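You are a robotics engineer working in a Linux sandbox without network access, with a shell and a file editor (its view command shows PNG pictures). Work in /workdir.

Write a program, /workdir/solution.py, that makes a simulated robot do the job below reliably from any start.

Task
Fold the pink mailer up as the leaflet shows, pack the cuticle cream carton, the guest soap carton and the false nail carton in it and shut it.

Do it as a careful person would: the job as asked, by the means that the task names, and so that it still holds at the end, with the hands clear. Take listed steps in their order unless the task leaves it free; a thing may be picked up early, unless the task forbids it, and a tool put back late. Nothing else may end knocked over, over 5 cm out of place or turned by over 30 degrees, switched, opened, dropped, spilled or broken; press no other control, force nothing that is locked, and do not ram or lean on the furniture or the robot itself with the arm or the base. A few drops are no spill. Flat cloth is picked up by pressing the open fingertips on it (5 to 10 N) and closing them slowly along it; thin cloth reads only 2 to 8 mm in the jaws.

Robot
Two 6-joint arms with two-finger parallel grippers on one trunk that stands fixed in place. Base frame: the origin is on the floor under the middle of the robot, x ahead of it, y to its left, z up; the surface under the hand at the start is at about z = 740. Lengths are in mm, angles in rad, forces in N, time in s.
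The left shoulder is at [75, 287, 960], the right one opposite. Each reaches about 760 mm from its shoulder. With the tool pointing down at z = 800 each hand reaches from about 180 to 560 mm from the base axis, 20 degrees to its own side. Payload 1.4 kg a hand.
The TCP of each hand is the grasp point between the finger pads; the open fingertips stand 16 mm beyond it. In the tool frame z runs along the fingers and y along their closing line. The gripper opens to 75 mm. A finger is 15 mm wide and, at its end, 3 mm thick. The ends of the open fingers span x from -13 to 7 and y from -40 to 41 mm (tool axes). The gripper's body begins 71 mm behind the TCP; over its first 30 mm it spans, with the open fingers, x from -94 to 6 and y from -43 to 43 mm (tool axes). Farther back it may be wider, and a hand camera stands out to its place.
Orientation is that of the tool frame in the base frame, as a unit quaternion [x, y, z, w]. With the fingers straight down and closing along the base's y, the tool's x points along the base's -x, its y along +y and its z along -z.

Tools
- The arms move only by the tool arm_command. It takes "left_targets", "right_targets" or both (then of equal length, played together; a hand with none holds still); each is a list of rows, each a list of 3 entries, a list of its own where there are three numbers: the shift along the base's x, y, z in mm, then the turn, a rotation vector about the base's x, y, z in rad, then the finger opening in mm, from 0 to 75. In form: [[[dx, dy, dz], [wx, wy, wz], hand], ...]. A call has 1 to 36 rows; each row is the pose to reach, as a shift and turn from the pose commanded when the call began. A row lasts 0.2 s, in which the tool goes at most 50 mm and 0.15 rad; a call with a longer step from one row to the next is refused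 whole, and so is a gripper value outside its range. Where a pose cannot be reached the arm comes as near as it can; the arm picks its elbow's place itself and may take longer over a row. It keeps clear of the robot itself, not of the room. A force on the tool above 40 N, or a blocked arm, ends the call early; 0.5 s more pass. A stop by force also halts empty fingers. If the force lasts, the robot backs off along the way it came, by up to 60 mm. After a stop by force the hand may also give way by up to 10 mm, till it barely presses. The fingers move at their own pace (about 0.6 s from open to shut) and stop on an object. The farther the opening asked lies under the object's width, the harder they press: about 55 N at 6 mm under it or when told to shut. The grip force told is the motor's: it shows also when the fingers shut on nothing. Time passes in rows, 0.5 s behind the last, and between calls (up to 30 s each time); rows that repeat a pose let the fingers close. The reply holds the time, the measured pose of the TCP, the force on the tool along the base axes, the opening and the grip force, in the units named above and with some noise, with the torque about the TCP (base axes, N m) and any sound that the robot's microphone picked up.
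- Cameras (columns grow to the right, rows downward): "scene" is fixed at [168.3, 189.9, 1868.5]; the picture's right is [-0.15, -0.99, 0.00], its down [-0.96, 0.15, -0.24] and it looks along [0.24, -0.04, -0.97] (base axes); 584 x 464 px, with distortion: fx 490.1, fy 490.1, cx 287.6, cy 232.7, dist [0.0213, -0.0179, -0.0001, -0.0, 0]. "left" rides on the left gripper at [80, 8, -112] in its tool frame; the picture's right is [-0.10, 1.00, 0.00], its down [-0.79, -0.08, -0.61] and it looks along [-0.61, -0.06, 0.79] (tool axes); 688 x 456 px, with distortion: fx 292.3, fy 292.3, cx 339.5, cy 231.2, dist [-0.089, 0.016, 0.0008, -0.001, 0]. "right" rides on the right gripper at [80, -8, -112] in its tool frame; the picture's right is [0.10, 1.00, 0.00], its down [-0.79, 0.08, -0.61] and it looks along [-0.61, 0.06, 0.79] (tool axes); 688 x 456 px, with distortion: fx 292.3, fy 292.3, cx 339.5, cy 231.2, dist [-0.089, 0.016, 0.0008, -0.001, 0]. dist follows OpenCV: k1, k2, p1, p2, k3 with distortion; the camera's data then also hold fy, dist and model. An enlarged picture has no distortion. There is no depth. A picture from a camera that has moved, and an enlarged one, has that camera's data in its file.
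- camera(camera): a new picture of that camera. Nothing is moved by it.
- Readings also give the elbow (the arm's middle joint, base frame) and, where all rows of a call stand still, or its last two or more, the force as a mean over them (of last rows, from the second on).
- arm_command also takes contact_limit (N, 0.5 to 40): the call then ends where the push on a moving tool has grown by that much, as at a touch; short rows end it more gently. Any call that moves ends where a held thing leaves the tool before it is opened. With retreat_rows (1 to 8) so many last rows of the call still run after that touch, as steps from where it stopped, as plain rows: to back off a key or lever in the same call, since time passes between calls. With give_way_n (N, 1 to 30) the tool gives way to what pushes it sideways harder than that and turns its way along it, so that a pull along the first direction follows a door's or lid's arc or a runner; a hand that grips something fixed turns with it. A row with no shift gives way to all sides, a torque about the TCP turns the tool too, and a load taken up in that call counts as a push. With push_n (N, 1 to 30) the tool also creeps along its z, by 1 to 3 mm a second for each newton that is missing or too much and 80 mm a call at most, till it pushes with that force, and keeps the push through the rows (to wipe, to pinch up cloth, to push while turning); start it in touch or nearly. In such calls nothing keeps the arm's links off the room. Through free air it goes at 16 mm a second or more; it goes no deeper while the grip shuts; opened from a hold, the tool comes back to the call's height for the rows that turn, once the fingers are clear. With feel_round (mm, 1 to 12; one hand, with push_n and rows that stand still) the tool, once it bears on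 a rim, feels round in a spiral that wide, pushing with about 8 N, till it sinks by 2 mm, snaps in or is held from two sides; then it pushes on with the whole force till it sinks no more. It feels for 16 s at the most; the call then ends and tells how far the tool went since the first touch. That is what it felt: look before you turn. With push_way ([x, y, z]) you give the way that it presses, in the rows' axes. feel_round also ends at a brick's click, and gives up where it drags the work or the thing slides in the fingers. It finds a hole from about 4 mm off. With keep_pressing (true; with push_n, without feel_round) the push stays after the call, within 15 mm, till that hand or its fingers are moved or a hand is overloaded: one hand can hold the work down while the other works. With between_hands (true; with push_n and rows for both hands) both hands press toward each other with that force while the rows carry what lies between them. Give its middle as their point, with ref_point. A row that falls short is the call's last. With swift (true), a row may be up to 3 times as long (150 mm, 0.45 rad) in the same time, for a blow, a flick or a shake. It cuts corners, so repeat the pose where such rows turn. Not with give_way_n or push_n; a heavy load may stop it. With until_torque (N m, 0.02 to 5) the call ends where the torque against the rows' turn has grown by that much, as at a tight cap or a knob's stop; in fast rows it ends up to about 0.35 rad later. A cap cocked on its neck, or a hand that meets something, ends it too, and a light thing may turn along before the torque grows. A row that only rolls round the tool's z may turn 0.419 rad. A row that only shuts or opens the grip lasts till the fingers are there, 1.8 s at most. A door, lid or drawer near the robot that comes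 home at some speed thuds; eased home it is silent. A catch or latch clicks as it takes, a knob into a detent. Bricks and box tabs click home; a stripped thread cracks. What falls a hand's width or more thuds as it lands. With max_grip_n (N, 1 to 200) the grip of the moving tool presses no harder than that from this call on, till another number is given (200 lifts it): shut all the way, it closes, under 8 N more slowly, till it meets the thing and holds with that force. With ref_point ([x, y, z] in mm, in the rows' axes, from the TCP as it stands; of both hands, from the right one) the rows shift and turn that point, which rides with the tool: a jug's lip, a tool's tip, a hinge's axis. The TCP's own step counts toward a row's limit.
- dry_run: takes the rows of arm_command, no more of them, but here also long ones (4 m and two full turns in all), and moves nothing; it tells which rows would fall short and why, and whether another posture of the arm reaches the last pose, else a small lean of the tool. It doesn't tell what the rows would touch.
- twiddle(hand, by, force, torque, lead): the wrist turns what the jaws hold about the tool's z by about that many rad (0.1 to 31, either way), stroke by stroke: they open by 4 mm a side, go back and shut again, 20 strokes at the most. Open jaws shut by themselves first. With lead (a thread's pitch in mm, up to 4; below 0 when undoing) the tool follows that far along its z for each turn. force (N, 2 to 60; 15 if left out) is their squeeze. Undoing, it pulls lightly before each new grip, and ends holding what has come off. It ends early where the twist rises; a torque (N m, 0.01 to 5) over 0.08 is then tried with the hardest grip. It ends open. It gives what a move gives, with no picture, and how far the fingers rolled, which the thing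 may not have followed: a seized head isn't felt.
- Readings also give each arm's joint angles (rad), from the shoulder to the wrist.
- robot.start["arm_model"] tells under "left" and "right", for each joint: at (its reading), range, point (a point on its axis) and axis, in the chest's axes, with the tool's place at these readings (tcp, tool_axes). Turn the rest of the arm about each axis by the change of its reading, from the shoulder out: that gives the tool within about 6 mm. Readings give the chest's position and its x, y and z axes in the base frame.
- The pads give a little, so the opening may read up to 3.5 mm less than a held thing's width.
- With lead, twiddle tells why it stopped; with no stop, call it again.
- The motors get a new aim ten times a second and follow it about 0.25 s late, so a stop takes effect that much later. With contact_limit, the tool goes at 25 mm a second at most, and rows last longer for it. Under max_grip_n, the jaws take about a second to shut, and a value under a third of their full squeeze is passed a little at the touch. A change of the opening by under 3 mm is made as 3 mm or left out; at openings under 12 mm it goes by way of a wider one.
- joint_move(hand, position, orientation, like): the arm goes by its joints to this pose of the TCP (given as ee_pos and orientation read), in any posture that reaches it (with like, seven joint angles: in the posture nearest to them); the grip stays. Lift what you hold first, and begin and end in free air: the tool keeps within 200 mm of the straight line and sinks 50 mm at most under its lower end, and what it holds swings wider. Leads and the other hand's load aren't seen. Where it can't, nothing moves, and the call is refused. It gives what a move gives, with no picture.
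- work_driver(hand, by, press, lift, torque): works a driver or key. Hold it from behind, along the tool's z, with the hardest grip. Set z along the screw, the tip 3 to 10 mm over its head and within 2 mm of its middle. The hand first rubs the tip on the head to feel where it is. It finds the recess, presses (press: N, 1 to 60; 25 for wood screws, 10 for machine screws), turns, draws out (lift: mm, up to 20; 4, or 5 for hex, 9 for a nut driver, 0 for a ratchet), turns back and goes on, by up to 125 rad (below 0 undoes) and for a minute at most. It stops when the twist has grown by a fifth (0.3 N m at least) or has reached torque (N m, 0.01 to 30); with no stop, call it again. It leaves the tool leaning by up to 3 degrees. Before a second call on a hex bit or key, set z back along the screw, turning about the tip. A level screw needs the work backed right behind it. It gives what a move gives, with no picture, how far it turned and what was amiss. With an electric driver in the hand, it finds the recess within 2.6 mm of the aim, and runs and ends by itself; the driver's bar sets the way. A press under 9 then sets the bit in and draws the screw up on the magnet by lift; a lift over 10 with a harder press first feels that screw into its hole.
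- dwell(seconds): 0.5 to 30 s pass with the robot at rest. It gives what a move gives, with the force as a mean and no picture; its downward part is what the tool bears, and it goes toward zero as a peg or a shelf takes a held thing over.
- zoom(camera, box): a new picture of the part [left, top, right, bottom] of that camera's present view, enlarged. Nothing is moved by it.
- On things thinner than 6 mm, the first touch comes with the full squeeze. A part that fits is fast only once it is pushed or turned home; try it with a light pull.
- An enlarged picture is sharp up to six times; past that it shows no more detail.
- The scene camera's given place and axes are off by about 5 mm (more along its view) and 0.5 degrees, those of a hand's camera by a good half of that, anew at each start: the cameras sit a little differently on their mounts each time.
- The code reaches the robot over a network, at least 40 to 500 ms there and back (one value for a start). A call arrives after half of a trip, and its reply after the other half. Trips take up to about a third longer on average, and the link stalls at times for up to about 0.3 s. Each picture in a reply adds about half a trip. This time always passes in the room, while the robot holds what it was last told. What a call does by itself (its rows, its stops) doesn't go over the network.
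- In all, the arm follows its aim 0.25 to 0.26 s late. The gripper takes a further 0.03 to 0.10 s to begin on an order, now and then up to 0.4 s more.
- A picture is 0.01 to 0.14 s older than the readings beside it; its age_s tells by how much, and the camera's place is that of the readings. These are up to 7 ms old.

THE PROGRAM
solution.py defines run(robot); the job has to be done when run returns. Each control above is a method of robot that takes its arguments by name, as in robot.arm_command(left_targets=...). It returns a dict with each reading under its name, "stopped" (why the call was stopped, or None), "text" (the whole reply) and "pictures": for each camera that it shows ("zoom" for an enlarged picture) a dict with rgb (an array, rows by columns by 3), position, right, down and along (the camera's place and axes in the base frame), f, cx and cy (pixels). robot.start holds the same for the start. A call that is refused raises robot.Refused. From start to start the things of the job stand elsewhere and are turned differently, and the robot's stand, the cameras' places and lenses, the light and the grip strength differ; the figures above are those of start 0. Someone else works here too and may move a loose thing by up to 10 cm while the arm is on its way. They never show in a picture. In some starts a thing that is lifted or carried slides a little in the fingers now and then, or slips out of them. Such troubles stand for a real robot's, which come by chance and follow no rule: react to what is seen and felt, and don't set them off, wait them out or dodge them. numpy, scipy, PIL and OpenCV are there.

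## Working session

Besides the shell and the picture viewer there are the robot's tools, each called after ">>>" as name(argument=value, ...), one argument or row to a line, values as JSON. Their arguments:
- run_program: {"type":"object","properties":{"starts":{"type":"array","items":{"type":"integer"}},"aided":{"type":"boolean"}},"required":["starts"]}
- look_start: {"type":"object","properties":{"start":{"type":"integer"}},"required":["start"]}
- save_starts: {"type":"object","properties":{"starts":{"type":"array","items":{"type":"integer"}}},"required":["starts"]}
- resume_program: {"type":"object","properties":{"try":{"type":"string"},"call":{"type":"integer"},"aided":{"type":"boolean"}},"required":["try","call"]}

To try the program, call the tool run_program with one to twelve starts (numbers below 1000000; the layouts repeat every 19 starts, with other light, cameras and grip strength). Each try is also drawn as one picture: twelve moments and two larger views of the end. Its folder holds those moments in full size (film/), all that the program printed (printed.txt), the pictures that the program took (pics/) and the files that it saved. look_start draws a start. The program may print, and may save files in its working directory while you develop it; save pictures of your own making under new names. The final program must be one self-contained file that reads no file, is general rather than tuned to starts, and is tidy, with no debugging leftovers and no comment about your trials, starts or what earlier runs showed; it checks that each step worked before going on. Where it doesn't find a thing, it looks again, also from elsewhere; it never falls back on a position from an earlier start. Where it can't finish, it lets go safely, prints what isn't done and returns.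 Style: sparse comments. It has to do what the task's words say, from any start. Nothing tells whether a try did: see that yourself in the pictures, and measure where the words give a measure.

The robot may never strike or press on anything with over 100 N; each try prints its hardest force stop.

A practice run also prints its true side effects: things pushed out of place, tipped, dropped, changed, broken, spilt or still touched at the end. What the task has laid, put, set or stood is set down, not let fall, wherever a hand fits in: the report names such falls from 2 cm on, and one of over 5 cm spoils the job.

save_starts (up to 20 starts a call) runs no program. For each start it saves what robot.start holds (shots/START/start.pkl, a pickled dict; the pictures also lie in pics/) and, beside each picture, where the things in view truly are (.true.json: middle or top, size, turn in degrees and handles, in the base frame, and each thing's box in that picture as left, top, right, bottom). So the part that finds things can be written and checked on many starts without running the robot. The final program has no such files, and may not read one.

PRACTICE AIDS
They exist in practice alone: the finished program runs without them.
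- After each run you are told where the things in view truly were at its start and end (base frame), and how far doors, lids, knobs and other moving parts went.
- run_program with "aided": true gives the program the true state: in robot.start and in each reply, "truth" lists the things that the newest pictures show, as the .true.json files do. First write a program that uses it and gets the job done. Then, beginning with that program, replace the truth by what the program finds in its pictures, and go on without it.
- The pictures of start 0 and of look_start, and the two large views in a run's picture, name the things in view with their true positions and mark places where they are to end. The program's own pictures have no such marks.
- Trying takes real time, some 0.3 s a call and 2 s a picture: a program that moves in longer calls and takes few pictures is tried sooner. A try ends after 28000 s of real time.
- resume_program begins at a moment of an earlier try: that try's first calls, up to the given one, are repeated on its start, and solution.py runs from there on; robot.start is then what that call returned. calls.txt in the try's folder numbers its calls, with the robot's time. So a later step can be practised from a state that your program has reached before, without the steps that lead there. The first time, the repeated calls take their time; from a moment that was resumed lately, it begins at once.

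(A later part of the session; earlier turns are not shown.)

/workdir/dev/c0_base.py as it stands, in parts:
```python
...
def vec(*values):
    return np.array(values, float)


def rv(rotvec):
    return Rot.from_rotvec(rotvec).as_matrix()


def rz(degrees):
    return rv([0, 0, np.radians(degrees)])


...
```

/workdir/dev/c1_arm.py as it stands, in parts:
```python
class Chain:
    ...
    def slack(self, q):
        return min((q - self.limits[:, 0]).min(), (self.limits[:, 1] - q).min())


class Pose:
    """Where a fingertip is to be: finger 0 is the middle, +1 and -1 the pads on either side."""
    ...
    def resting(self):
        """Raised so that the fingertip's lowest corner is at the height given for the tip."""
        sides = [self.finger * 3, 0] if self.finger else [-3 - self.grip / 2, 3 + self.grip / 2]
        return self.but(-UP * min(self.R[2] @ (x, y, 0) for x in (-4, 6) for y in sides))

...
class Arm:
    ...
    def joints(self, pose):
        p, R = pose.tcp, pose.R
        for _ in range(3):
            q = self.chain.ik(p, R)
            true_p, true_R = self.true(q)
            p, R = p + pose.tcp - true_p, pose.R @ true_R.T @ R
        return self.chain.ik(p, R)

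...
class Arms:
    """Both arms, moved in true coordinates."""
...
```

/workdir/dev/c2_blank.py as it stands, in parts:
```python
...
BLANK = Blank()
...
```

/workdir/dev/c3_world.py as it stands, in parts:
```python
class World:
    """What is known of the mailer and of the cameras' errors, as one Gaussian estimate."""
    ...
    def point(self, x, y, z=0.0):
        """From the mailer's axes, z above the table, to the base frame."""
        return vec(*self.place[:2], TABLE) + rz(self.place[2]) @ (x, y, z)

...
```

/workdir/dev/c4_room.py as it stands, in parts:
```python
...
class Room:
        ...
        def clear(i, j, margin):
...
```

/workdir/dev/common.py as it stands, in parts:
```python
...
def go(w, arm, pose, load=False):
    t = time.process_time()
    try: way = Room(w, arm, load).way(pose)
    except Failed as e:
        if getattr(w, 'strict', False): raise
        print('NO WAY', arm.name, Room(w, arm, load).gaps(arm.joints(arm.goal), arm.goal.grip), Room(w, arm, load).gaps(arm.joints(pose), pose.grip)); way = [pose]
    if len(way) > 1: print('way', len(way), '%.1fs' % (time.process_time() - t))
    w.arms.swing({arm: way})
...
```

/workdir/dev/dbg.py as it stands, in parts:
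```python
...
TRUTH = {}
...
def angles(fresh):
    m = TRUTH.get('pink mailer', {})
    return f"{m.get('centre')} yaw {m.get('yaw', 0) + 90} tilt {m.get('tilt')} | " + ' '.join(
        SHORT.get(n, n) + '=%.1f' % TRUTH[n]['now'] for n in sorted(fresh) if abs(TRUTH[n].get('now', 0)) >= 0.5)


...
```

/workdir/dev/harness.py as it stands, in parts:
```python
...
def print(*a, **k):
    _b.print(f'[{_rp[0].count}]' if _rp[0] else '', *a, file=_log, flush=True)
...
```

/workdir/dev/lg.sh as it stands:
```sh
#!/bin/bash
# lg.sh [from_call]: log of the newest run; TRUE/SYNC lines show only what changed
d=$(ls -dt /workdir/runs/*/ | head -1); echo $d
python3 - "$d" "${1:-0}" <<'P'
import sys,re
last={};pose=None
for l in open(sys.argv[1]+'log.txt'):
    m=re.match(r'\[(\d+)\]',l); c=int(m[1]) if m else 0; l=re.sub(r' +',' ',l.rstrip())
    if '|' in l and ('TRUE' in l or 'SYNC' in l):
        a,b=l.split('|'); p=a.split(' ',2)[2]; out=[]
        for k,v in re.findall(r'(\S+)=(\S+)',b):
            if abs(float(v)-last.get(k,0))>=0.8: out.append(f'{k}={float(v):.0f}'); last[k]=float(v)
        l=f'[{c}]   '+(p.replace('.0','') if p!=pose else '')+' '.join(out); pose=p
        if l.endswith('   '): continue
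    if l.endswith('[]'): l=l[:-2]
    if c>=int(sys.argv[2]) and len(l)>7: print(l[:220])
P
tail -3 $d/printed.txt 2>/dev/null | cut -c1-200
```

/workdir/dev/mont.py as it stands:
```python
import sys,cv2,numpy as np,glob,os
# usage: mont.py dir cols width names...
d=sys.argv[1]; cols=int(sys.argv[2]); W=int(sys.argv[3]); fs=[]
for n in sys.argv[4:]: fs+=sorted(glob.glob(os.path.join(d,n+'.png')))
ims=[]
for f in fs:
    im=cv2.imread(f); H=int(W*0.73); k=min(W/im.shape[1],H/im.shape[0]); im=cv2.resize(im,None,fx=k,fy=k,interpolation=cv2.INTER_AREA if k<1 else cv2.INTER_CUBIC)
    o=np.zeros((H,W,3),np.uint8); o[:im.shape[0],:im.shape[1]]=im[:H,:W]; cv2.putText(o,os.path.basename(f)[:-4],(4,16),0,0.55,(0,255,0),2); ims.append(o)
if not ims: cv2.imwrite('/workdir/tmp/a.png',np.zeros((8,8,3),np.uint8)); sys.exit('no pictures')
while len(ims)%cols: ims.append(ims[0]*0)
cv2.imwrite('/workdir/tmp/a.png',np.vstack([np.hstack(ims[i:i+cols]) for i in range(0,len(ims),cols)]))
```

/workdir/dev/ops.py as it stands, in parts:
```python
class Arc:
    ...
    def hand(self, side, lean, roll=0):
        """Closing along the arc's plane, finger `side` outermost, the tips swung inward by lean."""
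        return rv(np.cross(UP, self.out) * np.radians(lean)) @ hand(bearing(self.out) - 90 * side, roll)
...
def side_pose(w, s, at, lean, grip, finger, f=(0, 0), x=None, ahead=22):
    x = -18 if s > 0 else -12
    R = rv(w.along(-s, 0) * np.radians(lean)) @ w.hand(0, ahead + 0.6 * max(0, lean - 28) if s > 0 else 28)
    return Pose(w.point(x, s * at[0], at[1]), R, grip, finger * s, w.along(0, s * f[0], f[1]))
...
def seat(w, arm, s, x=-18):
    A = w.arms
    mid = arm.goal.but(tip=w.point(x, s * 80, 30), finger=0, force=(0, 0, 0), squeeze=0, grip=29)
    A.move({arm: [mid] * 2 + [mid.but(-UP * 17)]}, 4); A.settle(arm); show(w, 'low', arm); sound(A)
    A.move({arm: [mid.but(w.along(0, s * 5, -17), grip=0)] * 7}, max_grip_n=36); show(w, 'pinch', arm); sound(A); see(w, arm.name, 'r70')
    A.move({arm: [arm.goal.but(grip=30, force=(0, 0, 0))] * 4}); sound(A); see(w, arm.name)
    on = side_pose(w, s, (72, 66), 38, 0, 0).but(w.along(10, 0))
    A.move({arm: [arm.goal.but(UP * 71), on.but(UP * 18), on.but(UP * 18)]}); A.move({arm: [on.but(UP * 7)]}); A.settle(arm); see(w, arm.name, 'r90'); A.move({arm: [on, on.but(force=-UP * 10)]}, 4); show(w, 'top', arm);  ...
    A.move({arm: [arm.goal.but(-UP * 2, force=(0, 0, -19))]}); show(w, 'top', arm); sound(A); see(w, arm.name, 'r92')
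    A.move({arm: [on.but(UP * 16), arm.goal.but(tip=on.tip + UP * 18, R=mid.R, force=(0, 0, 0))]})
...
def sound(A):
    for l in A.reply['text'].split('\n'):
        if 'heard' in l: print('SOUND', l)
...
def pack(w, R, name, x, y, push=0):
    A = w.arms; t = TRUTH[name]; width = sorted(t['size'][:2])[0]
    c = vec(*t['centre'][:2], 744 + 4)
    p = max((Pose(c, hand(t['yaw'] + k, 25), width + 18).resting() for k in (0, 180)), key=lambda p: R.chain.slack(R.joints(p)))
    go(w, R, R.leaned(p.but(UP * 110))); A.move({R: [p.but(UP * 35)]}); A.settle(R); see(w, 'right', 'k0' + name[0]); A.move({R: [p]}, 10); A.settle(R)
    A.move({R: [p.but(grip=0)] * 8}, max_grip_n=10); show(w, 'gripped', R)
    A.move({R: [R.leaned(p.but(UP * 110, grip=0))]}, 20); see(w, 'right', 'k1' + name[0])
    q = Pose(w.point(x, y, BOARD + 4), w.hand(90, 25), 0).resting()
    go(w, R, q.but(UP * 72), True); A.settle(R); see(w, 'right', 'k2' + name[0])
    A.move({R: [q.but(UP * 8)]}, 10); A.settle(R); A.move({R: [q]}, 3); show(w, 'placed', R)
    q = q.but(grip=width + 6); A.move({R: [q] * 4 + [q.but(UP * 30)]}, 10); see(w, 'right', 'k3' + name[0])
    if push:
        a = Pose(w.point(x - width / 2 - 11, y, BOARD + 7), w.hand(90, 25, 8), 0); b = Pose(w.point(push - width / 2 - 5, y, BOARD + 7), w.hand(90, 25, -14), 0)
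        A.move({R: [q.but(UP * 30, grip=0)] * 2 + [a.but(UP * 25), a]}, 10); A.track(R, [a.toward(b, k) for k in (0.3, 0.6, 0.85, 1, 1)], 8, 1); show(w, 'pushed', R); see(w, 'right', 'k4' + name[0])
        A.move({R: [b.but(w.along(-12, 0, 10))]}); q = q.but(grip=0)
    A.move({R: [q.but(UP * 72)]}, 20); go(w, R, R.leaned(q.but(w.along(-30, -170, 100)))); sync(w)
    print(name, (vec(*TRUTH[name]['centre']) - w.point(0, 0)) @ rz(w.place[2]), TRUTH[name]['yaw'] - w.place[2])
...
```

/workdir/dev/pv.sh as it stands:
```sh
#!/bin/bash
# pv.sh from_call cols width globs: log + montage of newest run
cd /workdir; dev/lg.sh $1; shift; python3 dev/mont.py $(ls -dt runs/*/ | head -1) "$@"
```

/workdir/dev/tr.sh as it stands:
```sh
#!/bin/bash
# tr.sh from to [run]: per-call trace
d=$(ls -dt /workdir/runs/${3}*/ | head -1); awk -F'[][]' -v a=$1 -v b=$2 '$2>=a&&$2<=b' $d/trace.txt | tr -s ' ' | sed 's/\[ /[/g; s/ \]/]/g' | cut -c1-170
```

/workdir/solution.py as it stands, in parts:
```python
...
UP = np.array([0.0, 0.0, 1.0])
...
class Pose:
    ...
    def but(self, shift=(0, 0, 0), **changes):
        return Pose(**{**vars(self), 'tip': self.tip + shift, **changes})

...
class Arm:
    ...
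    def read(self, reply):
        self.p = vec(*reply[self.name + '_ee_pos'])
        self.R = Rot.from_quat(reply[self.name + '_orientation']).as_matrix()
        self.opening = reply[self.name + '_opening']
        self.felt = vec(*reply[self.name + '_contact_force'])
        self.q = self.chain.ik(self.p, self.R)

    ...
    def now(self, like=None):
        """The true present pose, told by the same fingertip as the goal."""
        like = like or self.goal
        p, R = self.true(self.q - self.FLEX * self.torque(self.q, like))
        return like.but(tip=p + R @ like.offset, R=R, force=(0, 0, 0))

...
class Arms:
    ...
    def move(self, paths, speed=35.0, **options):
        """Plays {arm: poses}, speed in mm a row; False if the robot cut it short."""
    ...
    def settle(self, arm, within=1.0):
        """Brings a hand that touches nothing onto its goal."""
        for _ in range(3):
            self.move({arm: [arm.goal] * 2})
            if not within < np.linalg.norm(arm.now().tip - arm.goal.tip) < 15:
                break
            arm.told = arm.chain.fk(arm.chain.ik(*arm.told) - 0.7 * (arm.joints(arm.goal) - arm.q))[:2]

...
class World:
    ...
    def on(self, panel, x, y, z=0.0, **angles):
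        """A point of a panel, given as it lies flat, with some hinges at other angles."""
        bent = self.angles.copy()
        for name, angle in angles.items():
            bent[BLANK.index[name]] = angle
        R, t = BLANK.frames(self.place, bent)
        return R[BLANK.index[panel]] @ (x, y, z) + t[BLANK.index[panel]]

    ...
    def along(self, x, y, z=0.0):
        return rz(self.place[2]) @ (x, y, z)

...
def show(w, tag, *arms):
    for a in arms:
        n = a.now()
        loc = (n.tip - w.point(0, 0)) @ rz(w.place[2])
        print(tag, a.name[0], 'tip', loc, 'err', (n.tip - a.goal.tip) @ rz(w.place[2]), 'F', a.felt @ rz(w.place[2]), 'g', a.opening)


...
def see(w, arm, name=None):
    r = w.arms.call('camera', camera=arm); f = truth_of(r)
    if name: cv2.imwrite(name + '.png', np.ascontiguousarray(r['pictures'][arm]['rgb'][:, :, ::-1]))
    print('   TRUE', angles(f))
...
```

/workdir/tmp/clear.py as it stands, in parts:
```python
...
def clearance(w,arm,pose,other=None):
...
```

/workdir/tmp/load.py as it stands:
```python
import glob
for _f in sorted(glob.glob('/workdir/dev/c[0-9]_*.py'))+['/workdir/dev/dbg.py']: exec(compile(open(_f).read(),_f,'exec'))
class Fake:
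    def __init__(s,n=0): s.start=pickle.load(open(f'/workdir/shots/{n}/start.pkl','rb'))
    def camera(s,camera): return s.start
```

```bash
cd /workdir && dev/pv.sh 551 4 400 r90 r92 k2c k4c k2g k3g k2f k3f
```

```text
/workdir/runs/081_start0/
[551] == seat_right
[555] low r tip [-10.3 -76.4 11. ] err [ 1.7 3.6 -2. ] F [3.3 4.5 1.4] g 28.9
[556] pinch r tip [-11.7 -84.7 11.7] err [ 0.3 0.3 -1.3] F [ 6.1 9.2 -1.3] g 8.7
[557]   [355, 235, 741] yaw 16 tilt 0 back=90 front=89 fearL=90 innerL=86 wingL=1 outerL=90 topL=95 fearR=90 innerR=111 outerR=90 topR=69
[559]   [355, 235, 742] yaw 16 tilt 0 innerR=98 wingR=1 topR=74
[565]   bearL=90 bearR=89 innerR=59 outerR=52 topR=57
[566] top r tip [ -1.8 -72.5 65.7] err [ 0.2 -0.5 -0.3] F [-1.2 -3.7 13.5] g 0.0
[567]   [355, 235, 741] yaw 16 tilt 0 bearR=90 fearR=91 innerR=64 topR=56
[568] top r tip [ -3.4 -72.4 63.4] err [-1.4 -0.4 -0.6] F [-4.9 -6.2 24.3] g 0.0
[569]   bearR=96 fearR=96 innerR=72 outerR=53 topR=48
[573]   [355, 235, 742] yaw 16 tilt 0 lid=-1 innerR=59
[573] == to_pack
[579]   [344, 149, 755] yaw -16 tilt 0 fearR=92
[580] set l tip [-30.8 83.3 31.7] err [-5.3 -1.1 -1.2] F [-1.9 -0.7 24.2] g 9.1
[582]   [339, 150, 741] yaw -16 tilt 0 topR=52
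[583] == pack1
[589]   bearR=93 outerR=52
[593] gripped r tip [ 168.1 -245. 10.3] err [ 0.1 0.2 -0.3] F [-2. -2. 2.3] g 25.1
[595] way 3 0.3s
[606] placed r tip [-3.9 -2.1 9.4] err [ 0.1 -2.1 0.1] F [-0.3 -5.1 3.3] g 25.1
[614] pushed r tip [20.3 3.4 9.3] err [ 0.1 -1.1 -0.5] F [-0.2 -6.1 1.8] g 0.0
[615]   [341, 150, 741] yaw -16 tilt 0 
[619] cuticle cream carton [35.4 -0.2 12. ] -91.0
[619] == pack2
[631] gripped r tip [ 146.5 -281.5 12.6] err [11.3 15.7 2. ] F [-5. -1.5 26.7] g 7.2
[633] NO WAY right [ 73.5 82.5 96.1 384.7] [-10.1 43.3 88.6 176. ]
[638]   [288, 220, 741] yaw -41 tilt 0 back=91 topL=94 lid=2 outerR=50
[643] placed r tip [ -5. -37.8 10.1] err [-1. 0.2 0.7] F [-0.2 -1.4 1.8] g 0.0
[645]   [278, 232, 741] yaw -38 tilt 0 lid=1
[648] guest soap carton [ 353.5 -213.7 12. ] 172.0
[648] == pack3
[659] gripped r tip [ 330. -308.2 11. ] err [1.2 2.2 0.5] F [-0.2 0.3 -0.3] g 32.7
[661] NO WAY right [185.9 82.5 54.7 431.7] [-2.7 40.7 8.7 39.6]
  File "solution.py", line 258, in move
    raise Failed(f'the {arm.name} hand cannot reach {pose.tip.round()}')
<run_path>.Failed: the right hand cannot reach [295. 260. 821.]
```

View /workdir/tmp/a.png

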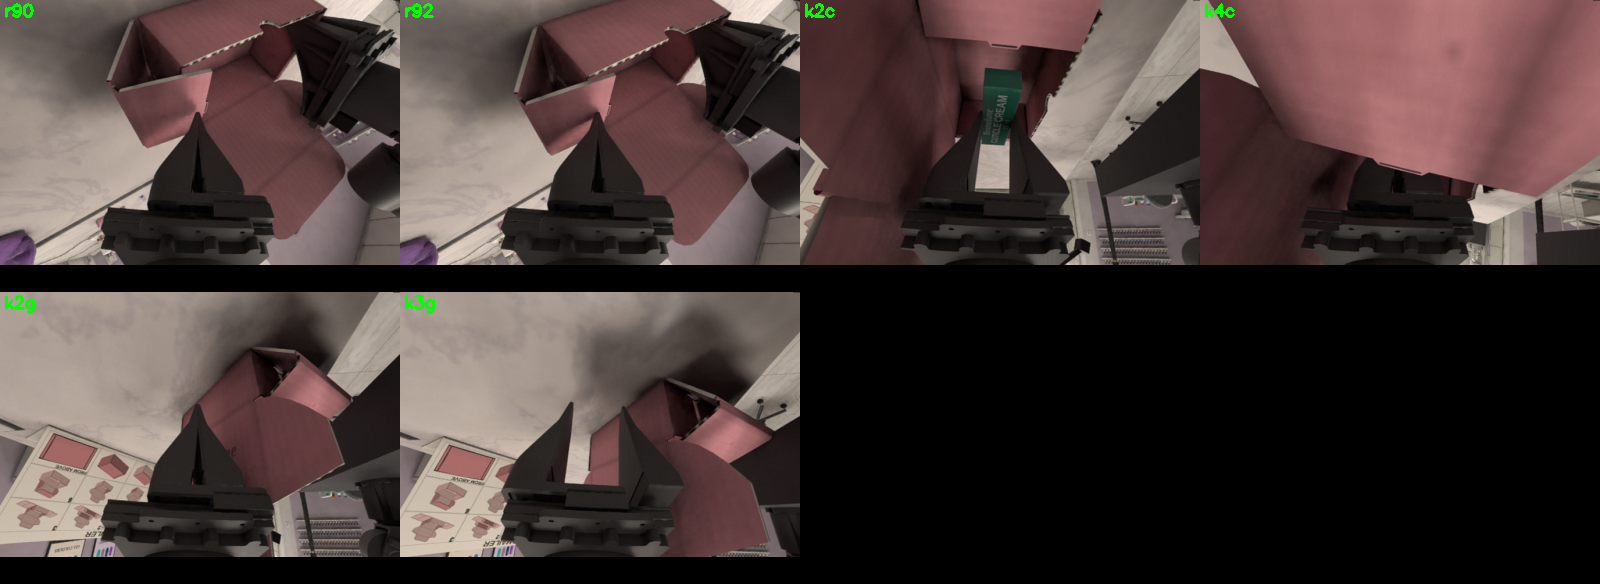

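```bash
cd /workdir && dev/tr.sh 620 632; grep -n -A6 "^def seat" runs/077_start0/solution.py | cut -c1-250;  python3 - <<'P'
s=open('/workdir/dev/ops.py').read()
old=s[s.index("    A.move({arm: [mid] * 2 + [mid.but(-UP * 17)]}, 4)"):s.index("    on = side_pose(w, s, (72, 66), 38")]
new='''    A.move({arm: [mid] * 2 + [mid.but(-UP * 13)]}, 4); A.settle(arm); show(w, 'low', arm); sound(A)
    low = mid.but(w.along(0, s * 5, -13), grip=0)
    A.move({arm: [low] * 7}, max_grip_n=36); show(w, 'pinch', arm); sound(A); see(w, arm.name, 'r70')
    for grip, z in ((15, 4), (8, 8)):
        A.move({arm: [arm.goal] * 2 + [low.but(-UP * z, force=w.along(0, s * 3, -1.7 * grip))] * 3}, 2, max_grip_n=grip); show(w, 'slid', arm); sound(A); see(w, arm.name)
    A.move({arm: [arm.now().but(grip=0), arm.now().but(grip=30)] + [arm.now().but(grip=30)] * 3}); sound(A); see(w, arm.name)
'''
s=s.replace(old,new).replace("arm.goal.but(UP * 71), on.but(UP * 18)","arm.goal.but(UP * 74), on.but(UP * 18)")
open('/workdir/dev/ops.py','w').write(s)
P
dev/mk.sh e29 078 seat_right to_pack; python3 dev/mont.py runs/081_start0/ 2 500 k0g k1g
```

```text
[620] r tip [136.1 -299.1 120.4] err [0.9 -1.9 -0.1] want [0. 0. 0.] F [-2.8 -3.1 -0.9] g 52.8 
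[621] r tip [136.1 -299.5 120.5] err [0.9 -2.2 0.] want [0. 0. 0.] F [-2.8 -2.9 -1.1] g 52.8 
[622] r tip [131.8 -303.5 42.6] err [-3.4 -6.3 -3.] want [0. 0. 0.] F [0.8 -0.7 1.1] g 52.8 
[623] r tip [135.4 -300.2 42.2] err [0.3 -2.9 -3.4] want [0. 0. 0.] F [-0.7 -1.1 2.2] g 52.8 
[624] r tip [134.8 -299. 43.5] err [-0.3 -1.8 -2.1] want [0. 0. 0.] F [1.9 2.1 -1.8] g 52.8 
[625] r tip [134.6 -297.8 44.9] err [-0.5 -0.5 -0.6] want [0. 0. 0.] F [3.4 1.8 -1.4] g 52.8 
[627] r tip [133.9 -299.3 17.] err [-1.3 -2.1 6.4] want [0. 0. 0.] F [-4.6 -3. 17.5] g 52.4 
[628] r tip [134.1 -299.5 16.9] err [-1. -2.2 6.4] want [0. 0. 0.] F [-4.7 -2.9 16.2] g 52.4 
[629] r tip [134.7 -300.2 15.7] err [-0.5 -3. 5.1] want [0. 0. 0.] F [-5.5 -2.3 28.3] g 52.1 
[630] r tip [133.5 -301.8 12.6] err [-1.6 -4.5 2.] want [0. 0. 0.] F [-8. -4.8 31.4] g 54.3 
[631] r tip [146.5 -281.5 12.6] err [11.3 15.7 2.] want [0. 0. 0.] F [-5. -1.5 26.7] g 7.2 
[632] r tip [140.2 -292.6 114.4] err [5.1 4.7 -6.1] want [0. 0. 0.] F [0.9 0.4 -1.5] g 0.0 
880:def seat(w, arm, s, x=-18):
881-    A = w.arms
882-    mid = arm.goal.but(tip=w.point(x, s * 82, 30), finger=0, force=(0, 0, 0), squeeze=0, grip=26)
883-    A.move({arm: [mid] * 2 + [mid.but(-UP * 14)]}, 4); show(w, 'low', arm); sound(A)
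884-    A.move({arm: [mid.but(w.along(0, s * 3, -14), grip=0)] * 7}, max_grip_n=22); show(w, 'pinch', arm); sound(A); see(w, arm.name, 'r70')
885-    A.move({arm: [arm.goal.but(-UP * 2, force=(0, 0, -14))]}); show(w, 'down', arm); sound(A); see(w, arm.name, 'r71')
886-    A.move({arm: [arm.goal.but(grip=30, force=(0, 0, 0))] * 4}); sound(A)
--
982:def seat_left(w, A, L, R):
983-    seat(w, L, 1); grab(w, L)
984-    letgo(w, R, UP * 90); go(w, R, R.leaned(Pose(w.point(-20, -280, 170), w.hand(45, 20), 0)))
985-SITE_R = (355, 235, 15)
986-def move_right(w, A, L, R):
987-    carry(w, L, SITE_R); sync(w, 'm')
988-def ears_right(w, A, L, R):
--
1001:def seat_right(w, A, L, R):
1002-    seat(w, R, -1, -12); A.move({R: [R.leaned(R.goal.but(UP * 80))]}); sync(w, 'y')
1003-STAGES = prepare, peel_front, beta, back1, back2, front, ears_left, ears2, upright, raise_left, roll_left, lock2, seat_left, move_right, ears_right, peel_right, raise_right, roll_right, seat_right
1004-DONE_L = dict(front=90, back=90, fearL=90, bearL=90, outerL=90, topL=90, innerL=90)
1005-STATE = dict(seat_left=DONE_L, move_right=DONE_L, ears_right=dict(DONE_L, fearR=-41, bearR=-41), peel_right=dict(DONE_L, fearR=88, bearR=88))
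1006-TOUCH = dict(ears_right='fearR bearR', peel_right='outerR topR innerR', seat_left='outerL topL innerL fearL bearL', raise_right='outerR topR innerR fearR bearR')
1007-import pickle as _pk, os as _os, builtins as _b
078_start0 551
```

>>> resume_program(
  try="078_start0",
  call=551,
  aided=true,
)

```text
start 0: the program ran to its end; ended at 850 s after 26 calls; force stops 0; side effects: gift left side is still touched; gift left inner is still touched; picture: runs/082_start0/film.png
truly, at the start (base frame, mm): pink mailer middle [381.0, 204.0, 741.0], turned -89.0 degrees; cuticle cream carton middle [433.0, -132.0, 753.0], turned 134.0 degrees; pink mailer top [385.0, 204.0, 743.0], turned -89.0 degrees; guest soap carton middle [389.0, -173.0, 752.0], turned 134.0 degrees; false nail carton middle [344.0, -216.0, 752.0], turned 134.0 degrees; gift tray middle [389.0, -173.0, 746.0], turned 134.0 degrees; pink mailer right front ear middle [301.0, 95.0, 741.0], turned to -0.0 degrees (shut 90.0, open 0.0); pink mailer right inner wall middle [384.0, 15.0, 741.0], turned to -0.0 degrees (shut 90.0, open 0.0); pink mailer front wall middle [299.0, 202.0, 741.0], turned to 0.0 degrees (shut 90.0, open 0.0); pink mailer right outer wall middle [383.0, 84.0, 741.0], turned to -0.0 degrees (shut 90.0, open 0.0); pink mailer right wall top middle [383.0, 49.0, 741.0], turned to -0.0 degrees (shut 90.0, open 0.0); pink mailer right back ear middle [464.0, 97.0, 741.0], turned to 0.0 degrees (shut 90.0, open 0.0); pink mailer left front ear middle [298.0, 310.0, 741.0], turned to -0.0 degrees (shut 90.0, open 0.0); pink mailer back wall middle [464.0, 205.0, 741.0], turned to -0.0 degrees (shut 90.0, open 0.0); pink mailer left outer wall middle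 [379.0, 324.0, 741.0], turned to -0.0 degrees (shut 90.0, open 0.0); pink mailer left wall top middle [379.0, 358.0, 741.0], turned to -0.0 degrees (shut 90.0, open 0.0)
truly, at the end (base frame, mm): pink mailer middle [354.0, 234.0, 742.0], turned -75.0 degrees; cuticle cream carton middle [433.0, -132.0, 753.0], turned 134.0 degrees; pink mailer top [358.0, 235.0, 743.0], turned -75.0 degrees; guest soap carton middle [389.0, -173.0, 752.0], turned 134.0 degrees; false nail carton middle [344.0, -216.0, 752.0], turned 134.0 degrees; pink mailer left front ear middle [304.0, 309.0, 772.0], turned to 89.5 degrees (shut 90.0, open 0.0); pink mailer left wall top middle [332.0, 316.0, 804.0], turned to 94.8 degrees (shut 90.0, open 0.0); pink mailer left inner wall middle [333.0, 313.0, 773.0], turned to 85.6 degrees (shut 90.0, open 0.0); pink mailer left outer wall middle [331.0, 319.0, 773.0], turned to 89.7 degrees (shut 90.0, open 0.0); pink mailer front wall middle [304.0, 221.0, 773.0], turned to 89.4 degrees (shut 90.0, open 0.0); pink mailer right lid wing middle [432.0, 151.0, 854.0], turned to 0.8 degrees (shut 90.0, open 0.0); pink mailer tuck flap middle [408.0, 249.0, 932.0], turned to -0.2 degrees (shut 90.0, open 0.0); pink mailer left lid wing middle [379.0, 344.0, 854.0], turned to 0.8 degrees (shut 90.0, open 0.0); pink mailer lid middle [406.0, 248.0, 854.0], turned to -1.5 degrees (shut 90.0, open 0.0); pink mailer right wall top middle [377.0, 152.0, 804.0], turned to 94.8 degrees (shut 90.0, open 0.0); pink mailer back wall middle [404.0, 248.0, 773.0], turned to 89.7 degrees (shut 90.0, open 0.0)
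truly, parts that move: pink mailer right front ear turns from 90 (shut) to 0 (open) degrees: -0 at the start, -0 to 91.7 on the way, 89.4 at the end; pink mailer right inner wall turns from 90 (shut) to 0 (open) degrees: -0 at the start, -0 to 109.9 on the way, 84.5 at the end; pink mailer front wall turns from 90 (shut) to 0 (open) degrees: 0 at the start, 0 to 89.4 on the way, 89.4 at the end; pink mailer right outer wall turns from 90 (shut) to 0 (open) degrees: -0 at the start, -0 to 90.1 on the way, 89.6 at the end; pink mailer right wall top turns from 90 (shut) to 0 (open) degrees: -0 at the start, -0 to 98.2 on the way, 94.8 at the end; pink mailer right back ear turns from 90 (shut) to 0 (open) degrees: 0 at the start, 0 to 0 on the way, 0 at the end; pink mailer left front ear turns from 90 (shut) to 0 (open) degrees: -0 at the start, -0 to 89.5 on the way, 89.5 at the end; pink mailer back wall turns from 90 (shut) to 0 (open) degrees: -0 at the start, -0 to 89.7 on the way, 89.7 at the end
```

```bash
cd /workdir && dev/lg.sh 551
```

```text
/workdir/runs/082_start0/
[551] == seat_right
[555] low r tip [ -9.8 -76.5 17.3] err [2.2 3.5 0.3] F [-0.1 0.9 1.9] g 28.9
[556] pinch r tip [-11. -84.1 17. ] err [1. 0.9 0. ] F [5.1 5.4 3.8] g 8.7
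[557]   [355, 235, 741] yaw 16 tilt 0 front=89 fearL=90 innerL=86 wingL=1 outerL=90 topL=95 fearR=90 innerR=110 wingR=1 outerR=90 topR=70
[558] slid r tip [-14.6 -86.6 9.9] err [-2.6 -1.6 -3.1] F [ 0.6 5.2 33.8] g 8.7
[558] SOUND heard: click
[559]   innerR=99 topR=82
[560] slid r tip [-13.3 -87.6 10.5] err [-1.3 -2.6 1.5] F [-5.8 1.1 25.8] g 8.7
[561]   innerR=97 topR=84
[563]   innerR=96
[569]   [355, 235, 742] yaw 16 tilt 0 bearL=90
[570] top r tip [ -2.7 -73.7 62. ] err [-0.7 -1.7 -4. ] F [-0. -0.7 9.5] g 0.0
[571]   [355, 235, 741] yaw 16 tilt 0 innerR=89 topR=91
[572] top r tip [ -5.2 -71.2 58.7] err [-3.2 0.8 -5.3] F [-1.5 -2.7 19.8] g 0.0
[573]   innerR=84 topR=95
[577]   [354, 234, 742] yaw 15 tilt 0 back=90 lid=-2
[577] == to_pack
```

View /workdir/tmp/a.png

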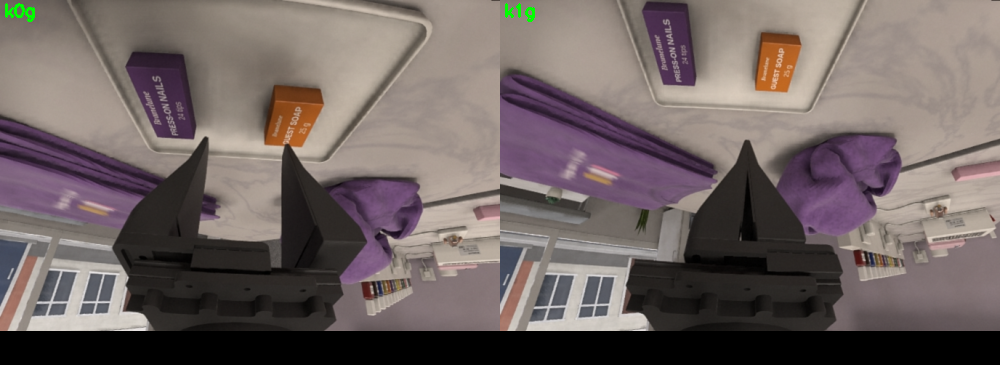

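```bash
cd /workdir; python3 - <<'P'
s=open('/workdir/dev/ops.py').read()
old=s[s.index("    c = vec(*t['centre'][:2], 744 + 4)"):s.index("    A.move({R: [p.but(grip=0)] * 8}, max_grip_n=10)")]
new='''    for _ in range(2):
        t = TRUTH[name]; c = vec(*t['centre'][:2], 744 + 4)
        p = max((Pose(c, hand(t['yaw'] + k, 25), width + 14).resting() for k in (0, 180)), key=lambda p: R.chain.slack(R.joints(p)))
        go(w, R, p.but(UP * 35)); A.settle(R); see(w, 'right', 'k0' + name[0])
    A.move({R: [p]}, 10); A.settle(R)
'''
s=s.replace(old,new)
open('/workdir/dev/ops.py','w').write(s)
P
dev/mk.sh e29 082 to_pack hold_front
```

```text
082_start0 577
```

>>> resume_program(
  try="082_start0",
  call=577,
  aided=true,
)

```text
start 0: the program ran to its end; ended at 1127 s after 168 calls; force stops 0; side effects: gift left side is still touched; gift left inner is still touched; picture: runs/083_start0/film.png
truly, at the start (base frame, mm): pink mailer middle [381.0, 204.0, 741.0], turned -89.0 degrees; cuticle cream carton middle [433.0, -132.0, 753.0], turned 134.0 degrees; pink mailer top [385.0, 204.0, 743.0], turned -89.0 degrees; guest soap carton middle [389.0, -173.0, 752.0], turned 134.0 degrees; false nail carton middle [344.0, -216.0, 752.0], turned 134.0 degrees; gift tray middle [389.0, -173.0, 746.0], turned 134.0 degrees; pink mailer right front ear middle [301.0, 95.0, 741.0], turned to -0.0 degrees (shut 90.0, open 0.0); pink mailer right inner wall middle [384.0, 15.0, 741.0], turned to -0.0 degrees (shut 90.0, open 0.0); pink mailer front wall middle [299.0, 202.0, 741.0], turned to 0.0 degrees (shut 90.0, open 0.0); pink mailer right outer wall middle [383.0, 84.0, 741.0], turned to -0.0 degrees (shut 90.0, open 0.0); pink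 mailer right wall top middle [383.0, 49.0, 741.0], turned to -0.0 degrees (shut 90.0, open 0.0); pink mailer right back ear middle [464.0, 97.0, 741.0], turned to 0.0 degrees (shut 90.0, open 0.0); pink mailer left front ear middle [298.0, 310.0, 741.0], turned to -0.0 degrees (shut 90.0, open 0.0); pink mailer back wall middle [464.0, 205.0, 741.0], turned to -0.0 degrees (shut 90.0, open 0.0); pink mailer left outer wall middle [379.0, 324.0, 741.0], turned to -0.0 degrees (shut 90.0, open 0.0); pink mailer left wall top middle [379.0, 358.0, 741.0], turned to -0.0 degrees (shut 90.0, open 0.0)
truly, at the end (base frame, mm): pink mailer middle [346.0, 147.0, 741.0], turned -98.0 degrees; cuticle cream carton middle [381.0, 145.0, 752.0], turned -98.0 degrees; pink mailer top [350.0, 147.0, 743.0], turned -98.0 degrees; guest soap carton middle [337.0, 108.0, 751.0], turned -99.0 degrees; false nail carton middle [346.0, 175.0, 751.0], turned -98.0 degrees; pink mailer left front ear middle [329.0, 236.0, 772.0], turned to 89.5 degrees (shut 90.0, open 0.0); pink mailer left wall top middle [358.0, 231.0, 804.0], turned to 94.6 degrees (shut 90.0, open 0.0); pink mailer left inner wall middle [358.0, 228.0, 773.0], turned to 85.8 degrees (shut 90.0, open 0.0); pink mailer left outer wall middle [359.0, 235.0, 773.0], turned to 89.9 degrees (shut 90.0, open 0.0); pink mailer left back ear middle [387.0, 227.0, 772.0], turned to 89.5 degrees (shut 90.0, open 0.0); pink mailer front wall middle [295.0, 155.0, 773.0], turned to 89.5 degrees (shut 90.0, open 0.0); pink mailer tuck flap middle [408.0, 138.0, 921.0], turned to 58.7 degrees (shut 90.0, open 0.0); pink mailer right lid wing middle [379.0, 65.0, 859.0], turned to 89.9 degrees (shut 90.0, open 0.0); pink mailer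 left lid wing middle [427.0, 237.0, 852.0], turned to -0.3 degrees (shut 90.0, open 0.0); pink mailer back wall middle [397.0, 140.0, 773.0], turned to 89.1 degrees (shut 90.0, open 0.0); pink mailer lid middle [412.0, 138.0, 852.0], turned to -15.7 degrees (shut 90.0, open 0.0)
truly, parts that move: pink mailer right front ear turns from 90 (shut) to 0 (open) degrees: -0 at the start, -0 to 91.7 on the way, 89.4 at the end; pink mailer right inner wall turns from 90 (shut) to 0 (open) degrees: -0 at the start, -0 to 109.9 on the way, 84.6 at the end; pink mailer front wall turns from 90 (shut) to 0 (open) degrees: 0 at the start, 0 to 89.5 on the way, 89.5 at the end; pink mailer right outer wall turns from 90 (shut) to 0 (open) degrees: -0 at the start, -0 to 90.1 on the way, 89.6 at the end; pink mailer right wall top turns from 90 (shut) to 0 (open) degrees: -0 at the start, -0 to 98.2 on the way, 94.7 at the end; pink mailer right back ear turns from 90 (shut) to 0 (open) degrees: 0 at the start, 0 to 0 on the way, 0 at the end; pink mailer left front ear turns from 90 (shut) to 0 (open) degrees: -0 at the start, -0 to 89.8 on the way, 89.5 at the end; pink mailer back wall turns from 90 (shut) to 0 (open) degrees: -0 at the start, -0 to 91.2 on the way, 89.1 at the end
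```

```bash
cd /workdir && dev/pv.sh 577 4 400 k4c k3g k2f k3f 'wingR[0-4]' 'flap[0-2]'
```

```text
/workdir/runs/083_start0/
[577] == to_pack
[583]   [346, 148, 755] yaw -15 tilt 0 back=90 front=89 fearL=90 innerL=86 wingL=1 outerL=90 topL=95 lid=-2 fearR=89 innerR=84 wingR=1
[584] set l tip [-32.8 83.7 30.5] err [-7.2 -0.8 -2.4] F [-3.4 -0.7 24.9] g 9.1
[587]   [339, 151, 742] yaw -15 tilt 0 topL=94 outerR=90 topR=95
[588] == pack1
[601] gripped r tip [ 164.5 -249.4 10. ] err [ 0.5 -0.4 -0.5] F [ 1.2 1.3 -0.9] g 25.1
[603] way 3 0.3s
[614] placed r tip [-3.8 2.2 14.2] err [0.2 2.2 4.9] F [0. 0.2 2.2] g 25.1
[616]   bearL=89
[622] pushed r tip [19.4 0. 12. ] err [1.4 1.3 2.2] F [ 0.7 2.4 -0.7] g 0.0
[623]   [340, 150, 742] yaw -15 tilt 0 
[627] cuticle cream carton [35.6 2.3 12. ] -90.0
[627] == pack2
[643] gripped r tip [ 160.3 -271.2 11.1] err [2.4 1.2 0.6] F [-2.3 -1.5 0.5] g 35.3
[645] way 3 0.3s
[656] placed r tip [ -4.4 -38.8 10.6] err [-0.4 -0.8 1.3] F [0.9 0.5 5.1] g 35.3
[658]   [340, 150, 741] yaw -15 tilt 0 
[661] guest soap carton [ -3.7 -40.3 11. ] -91.0
[661] == pack3
[661] way 2 0.1s
[675] gripped r tip [ 98.6 -351.9 10.7] err [0. 0.6 0.2] F [0.9 2. 4.6] g 32.7
[677] way 2 0.2s
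[687] placed r tip [-3.9 31.7 12.8] err [ 0.1 -0.3 3.4] F [-0.2 -0.5 4.8] g 33.1
[692] false nail carton [-4.1 26.9 11. ] -90.0
[692] == regrab
[702] grabbed l tip [-24.7 85.5 34. ] err [ 2.3 0.5 -0. ] F [-0.2 0.4 0.5] g 9.1
[703]   [340, 150, 742] yaw -15 tilt 0 innerL=87
[707]   [344, 148, 753] yaw -10 tilt 1 
[708] set l tip [-28.2 86.6 33.3] err [-3.5 1.1 -0.7] F [-1. -1.6 23.7] g 9.1
[709]   [343, 147, 742] yaw -10 tilt 0 
[709] == wing_right
[715]   topL=94
[719] wingR r tip [ 28.1 -96.4 100. ] err [-6.3 -0.6 -1.3] F [-0.1 -5. 1.8] g 37.2
[720]   [342, 147, 743] yaw -10 tilt 1 lid=4 wingR=43
[724] wingR r tip [ 31.2 -55.7 104.1] err [8.1 2. 2.8] F [-2.6 -5.1 2.8] g 37.6
[725]   [343, 148, 742] yaw -10 tilt 0 lid=-3 wingR=132
[726] wingR r tip [ 49.6 -44.9 101.1] err [-1.2 0.1 0.5] F [-1.3 -3.3 1.3] g 6.1
[727]   innerL=86 lid=0 wingR=172
[729]   [343, 148, 741] yaw -10 tilt 0 lid=-1 wingR=90
[730] == flap_right
[737] flap r tip [ 52.5 -32.7 196.6] err [-0.7 -2.7 0.5] F [3.1 1.5 4. ] g 2.3
[741] flap r tip [ 89. -34.7 147.2] err [ 3.5 -14.7 -3.1] F [-1.9 -2.3 2.8] g 2.3
[742]   [344, 148, 742] yaw -9 tilt 0 back=85 lid=-36 flap=113
[744]   [346, 147, 741] yaw -8 tilt 0 back=89 lid=-16 flap=59
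[745] == hold_front
```

View /workdir/tmp/a.png

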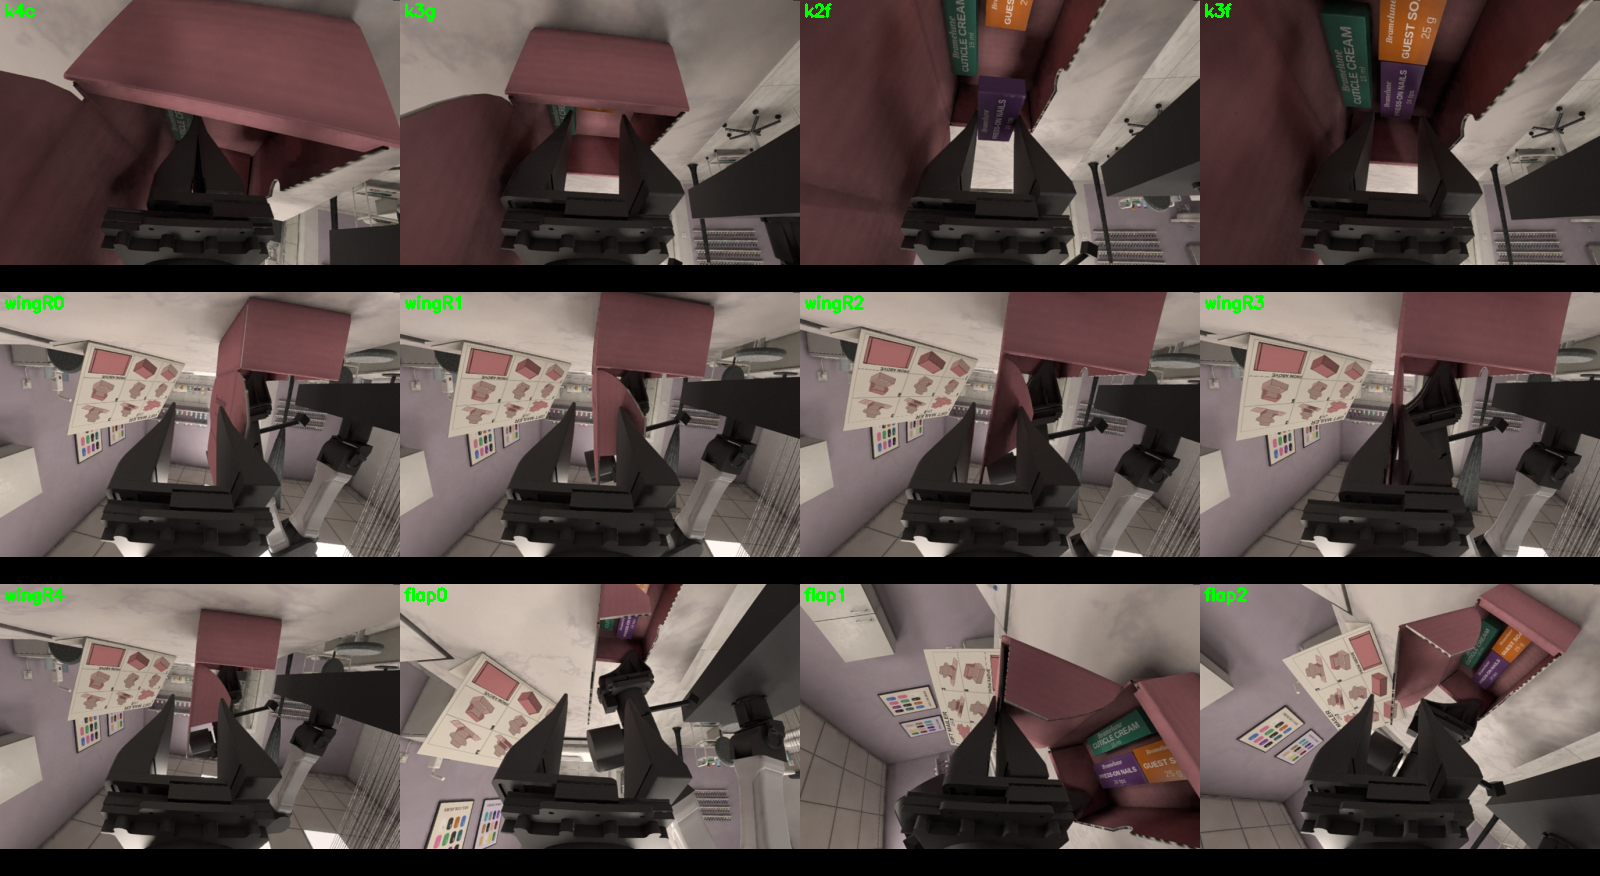

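```bash
cd /workdir; cat > tmp/t.py <<'E'
exec(open('tmp/load.py').read()); exec(open('tmp/clear.py').read())
A=Arms(Fake(0)); w=World(A); w.place[:]=345,145,-10; arm=A.right; y=-10
for k,v in dict(front=90, back=90, wingL=90, wingR=90, **{k + s: 90 for k in 'fear bear outer top inner'.split() for s in 'LR'}).items(): w.angles[BLANK.index[k]]=v
def pose(lid, f, share=1, gap=0):
    on = lambda p, x, z: w.on(p, x, y, z, lid=lid, flap=f)
    R = rv(w.along(0, -1) * np.radians(np.interp(lid, (-20, 10, 70), (0, 3, -22)))) @ w.hand(90, 34)
    a = on('flap', 214.2 + 30, -1.4 - np.interp(f + lid, (90, 125), (3, 0))); n = on('lid', 190, 1) - on('lid', 190, 0)
    grip = (a - on('lid', 190, -1.4 - gap)) @ n / (R[:, 1] @ n)
    return Pose(a, R, grip, 1)
for lid,f in ((-16,59),(-8,85),(0,112),(10,115),(20,116),(30,117),(40,118),(50,118),(57,118),(64,116),(70,113)):
    p=pose(lid,f); w.angles[BLANK.index['lid']]=lid; w.angles[BLANK.index['flap']]=f
    Z=rz(w.place[2]); c=clearance(w,arm,p)
    print(lid,f,(p.tip-w.point(0,0))@Z,'other',(p.tip-p.R[:,1]*p.grip-w.point(0,0))@Z,'grip %.0f'%p.grip,'slack %.2f'%arm.chain.slack(arm.joints(p)),{k:round(v) for k,v in c.items() if v<5})
E
python3 tmp/t.py
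```

```text
-16 59 [ 61.7 -10.  185.2] other [ 87.6 -10.  185.4] grip 26 slack 0.39 {('finger', 'flap'): -1}
-8 85 [ 37.1 -10.  174.2] other [ 68.4 -10.  174.8] grip 31 slack 0.57 {('finger', 'flap'): -1}
0 112 [ 22.7 -10.  155.2] other [ 52.9 -10.  156.2] grip 30 slack 0.71 {('finger', 'lid'): 0, ('finger', 'flap'): -1}
10 115 [  8.8 -10.  146.5] other [ 38.2 -10.  148.1] grip 29 slack 0.81 {('finger', 'lid'): 0, ('finger', 'flap'): -1}
20 116 [ -4.4 -10.  137.5] other [ 26.7 -10.  136.9] grip 31 slack 0.82 {('finger', 'lid'): -1, ('finger', 'flap'): -1}
30 117 [-15.8 -10.  126.4] other [ 19.3 -10.  123.1] grip 35 slack 0.83 {('finger', 'lid'): -1, ('finger', 'flap'): -1}
40 118 [-25.  -10.  113.5] other [ 18.4 -10.  106.3] grip 44 slack 0.82 {('finger', 'lid'): -1, ('finger', 'flap'): -1}
50 118 [-32.3 -10.   99.5] other [ 30.2 -10.   84.3] grip 64 slack 0.79 {('finger', 'lid'): -1, ('finger', 'flap'): -1}
57 118 [-36. -10.  89.] other [ 60.8 -10.   60.2] grip 101 slack 0.72 {('finger', 'lid'): -1, ('finger', 'flap'): -1}
64 116 [-39.3 -10.   78.2] other [202.  -10.   -7.2] grip 256 slack 0.26 {('flare', 'table'): -1, ('finger', 'lid'): -1, ('finger', 'flap'): -1}
70 113 [-41.8 -10.   68.6] other [-827.2  -10.   385.9] grip -847 slack 0.80 {('finger', 'lid'): -1, ('finger', 'flap'): -1}
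```

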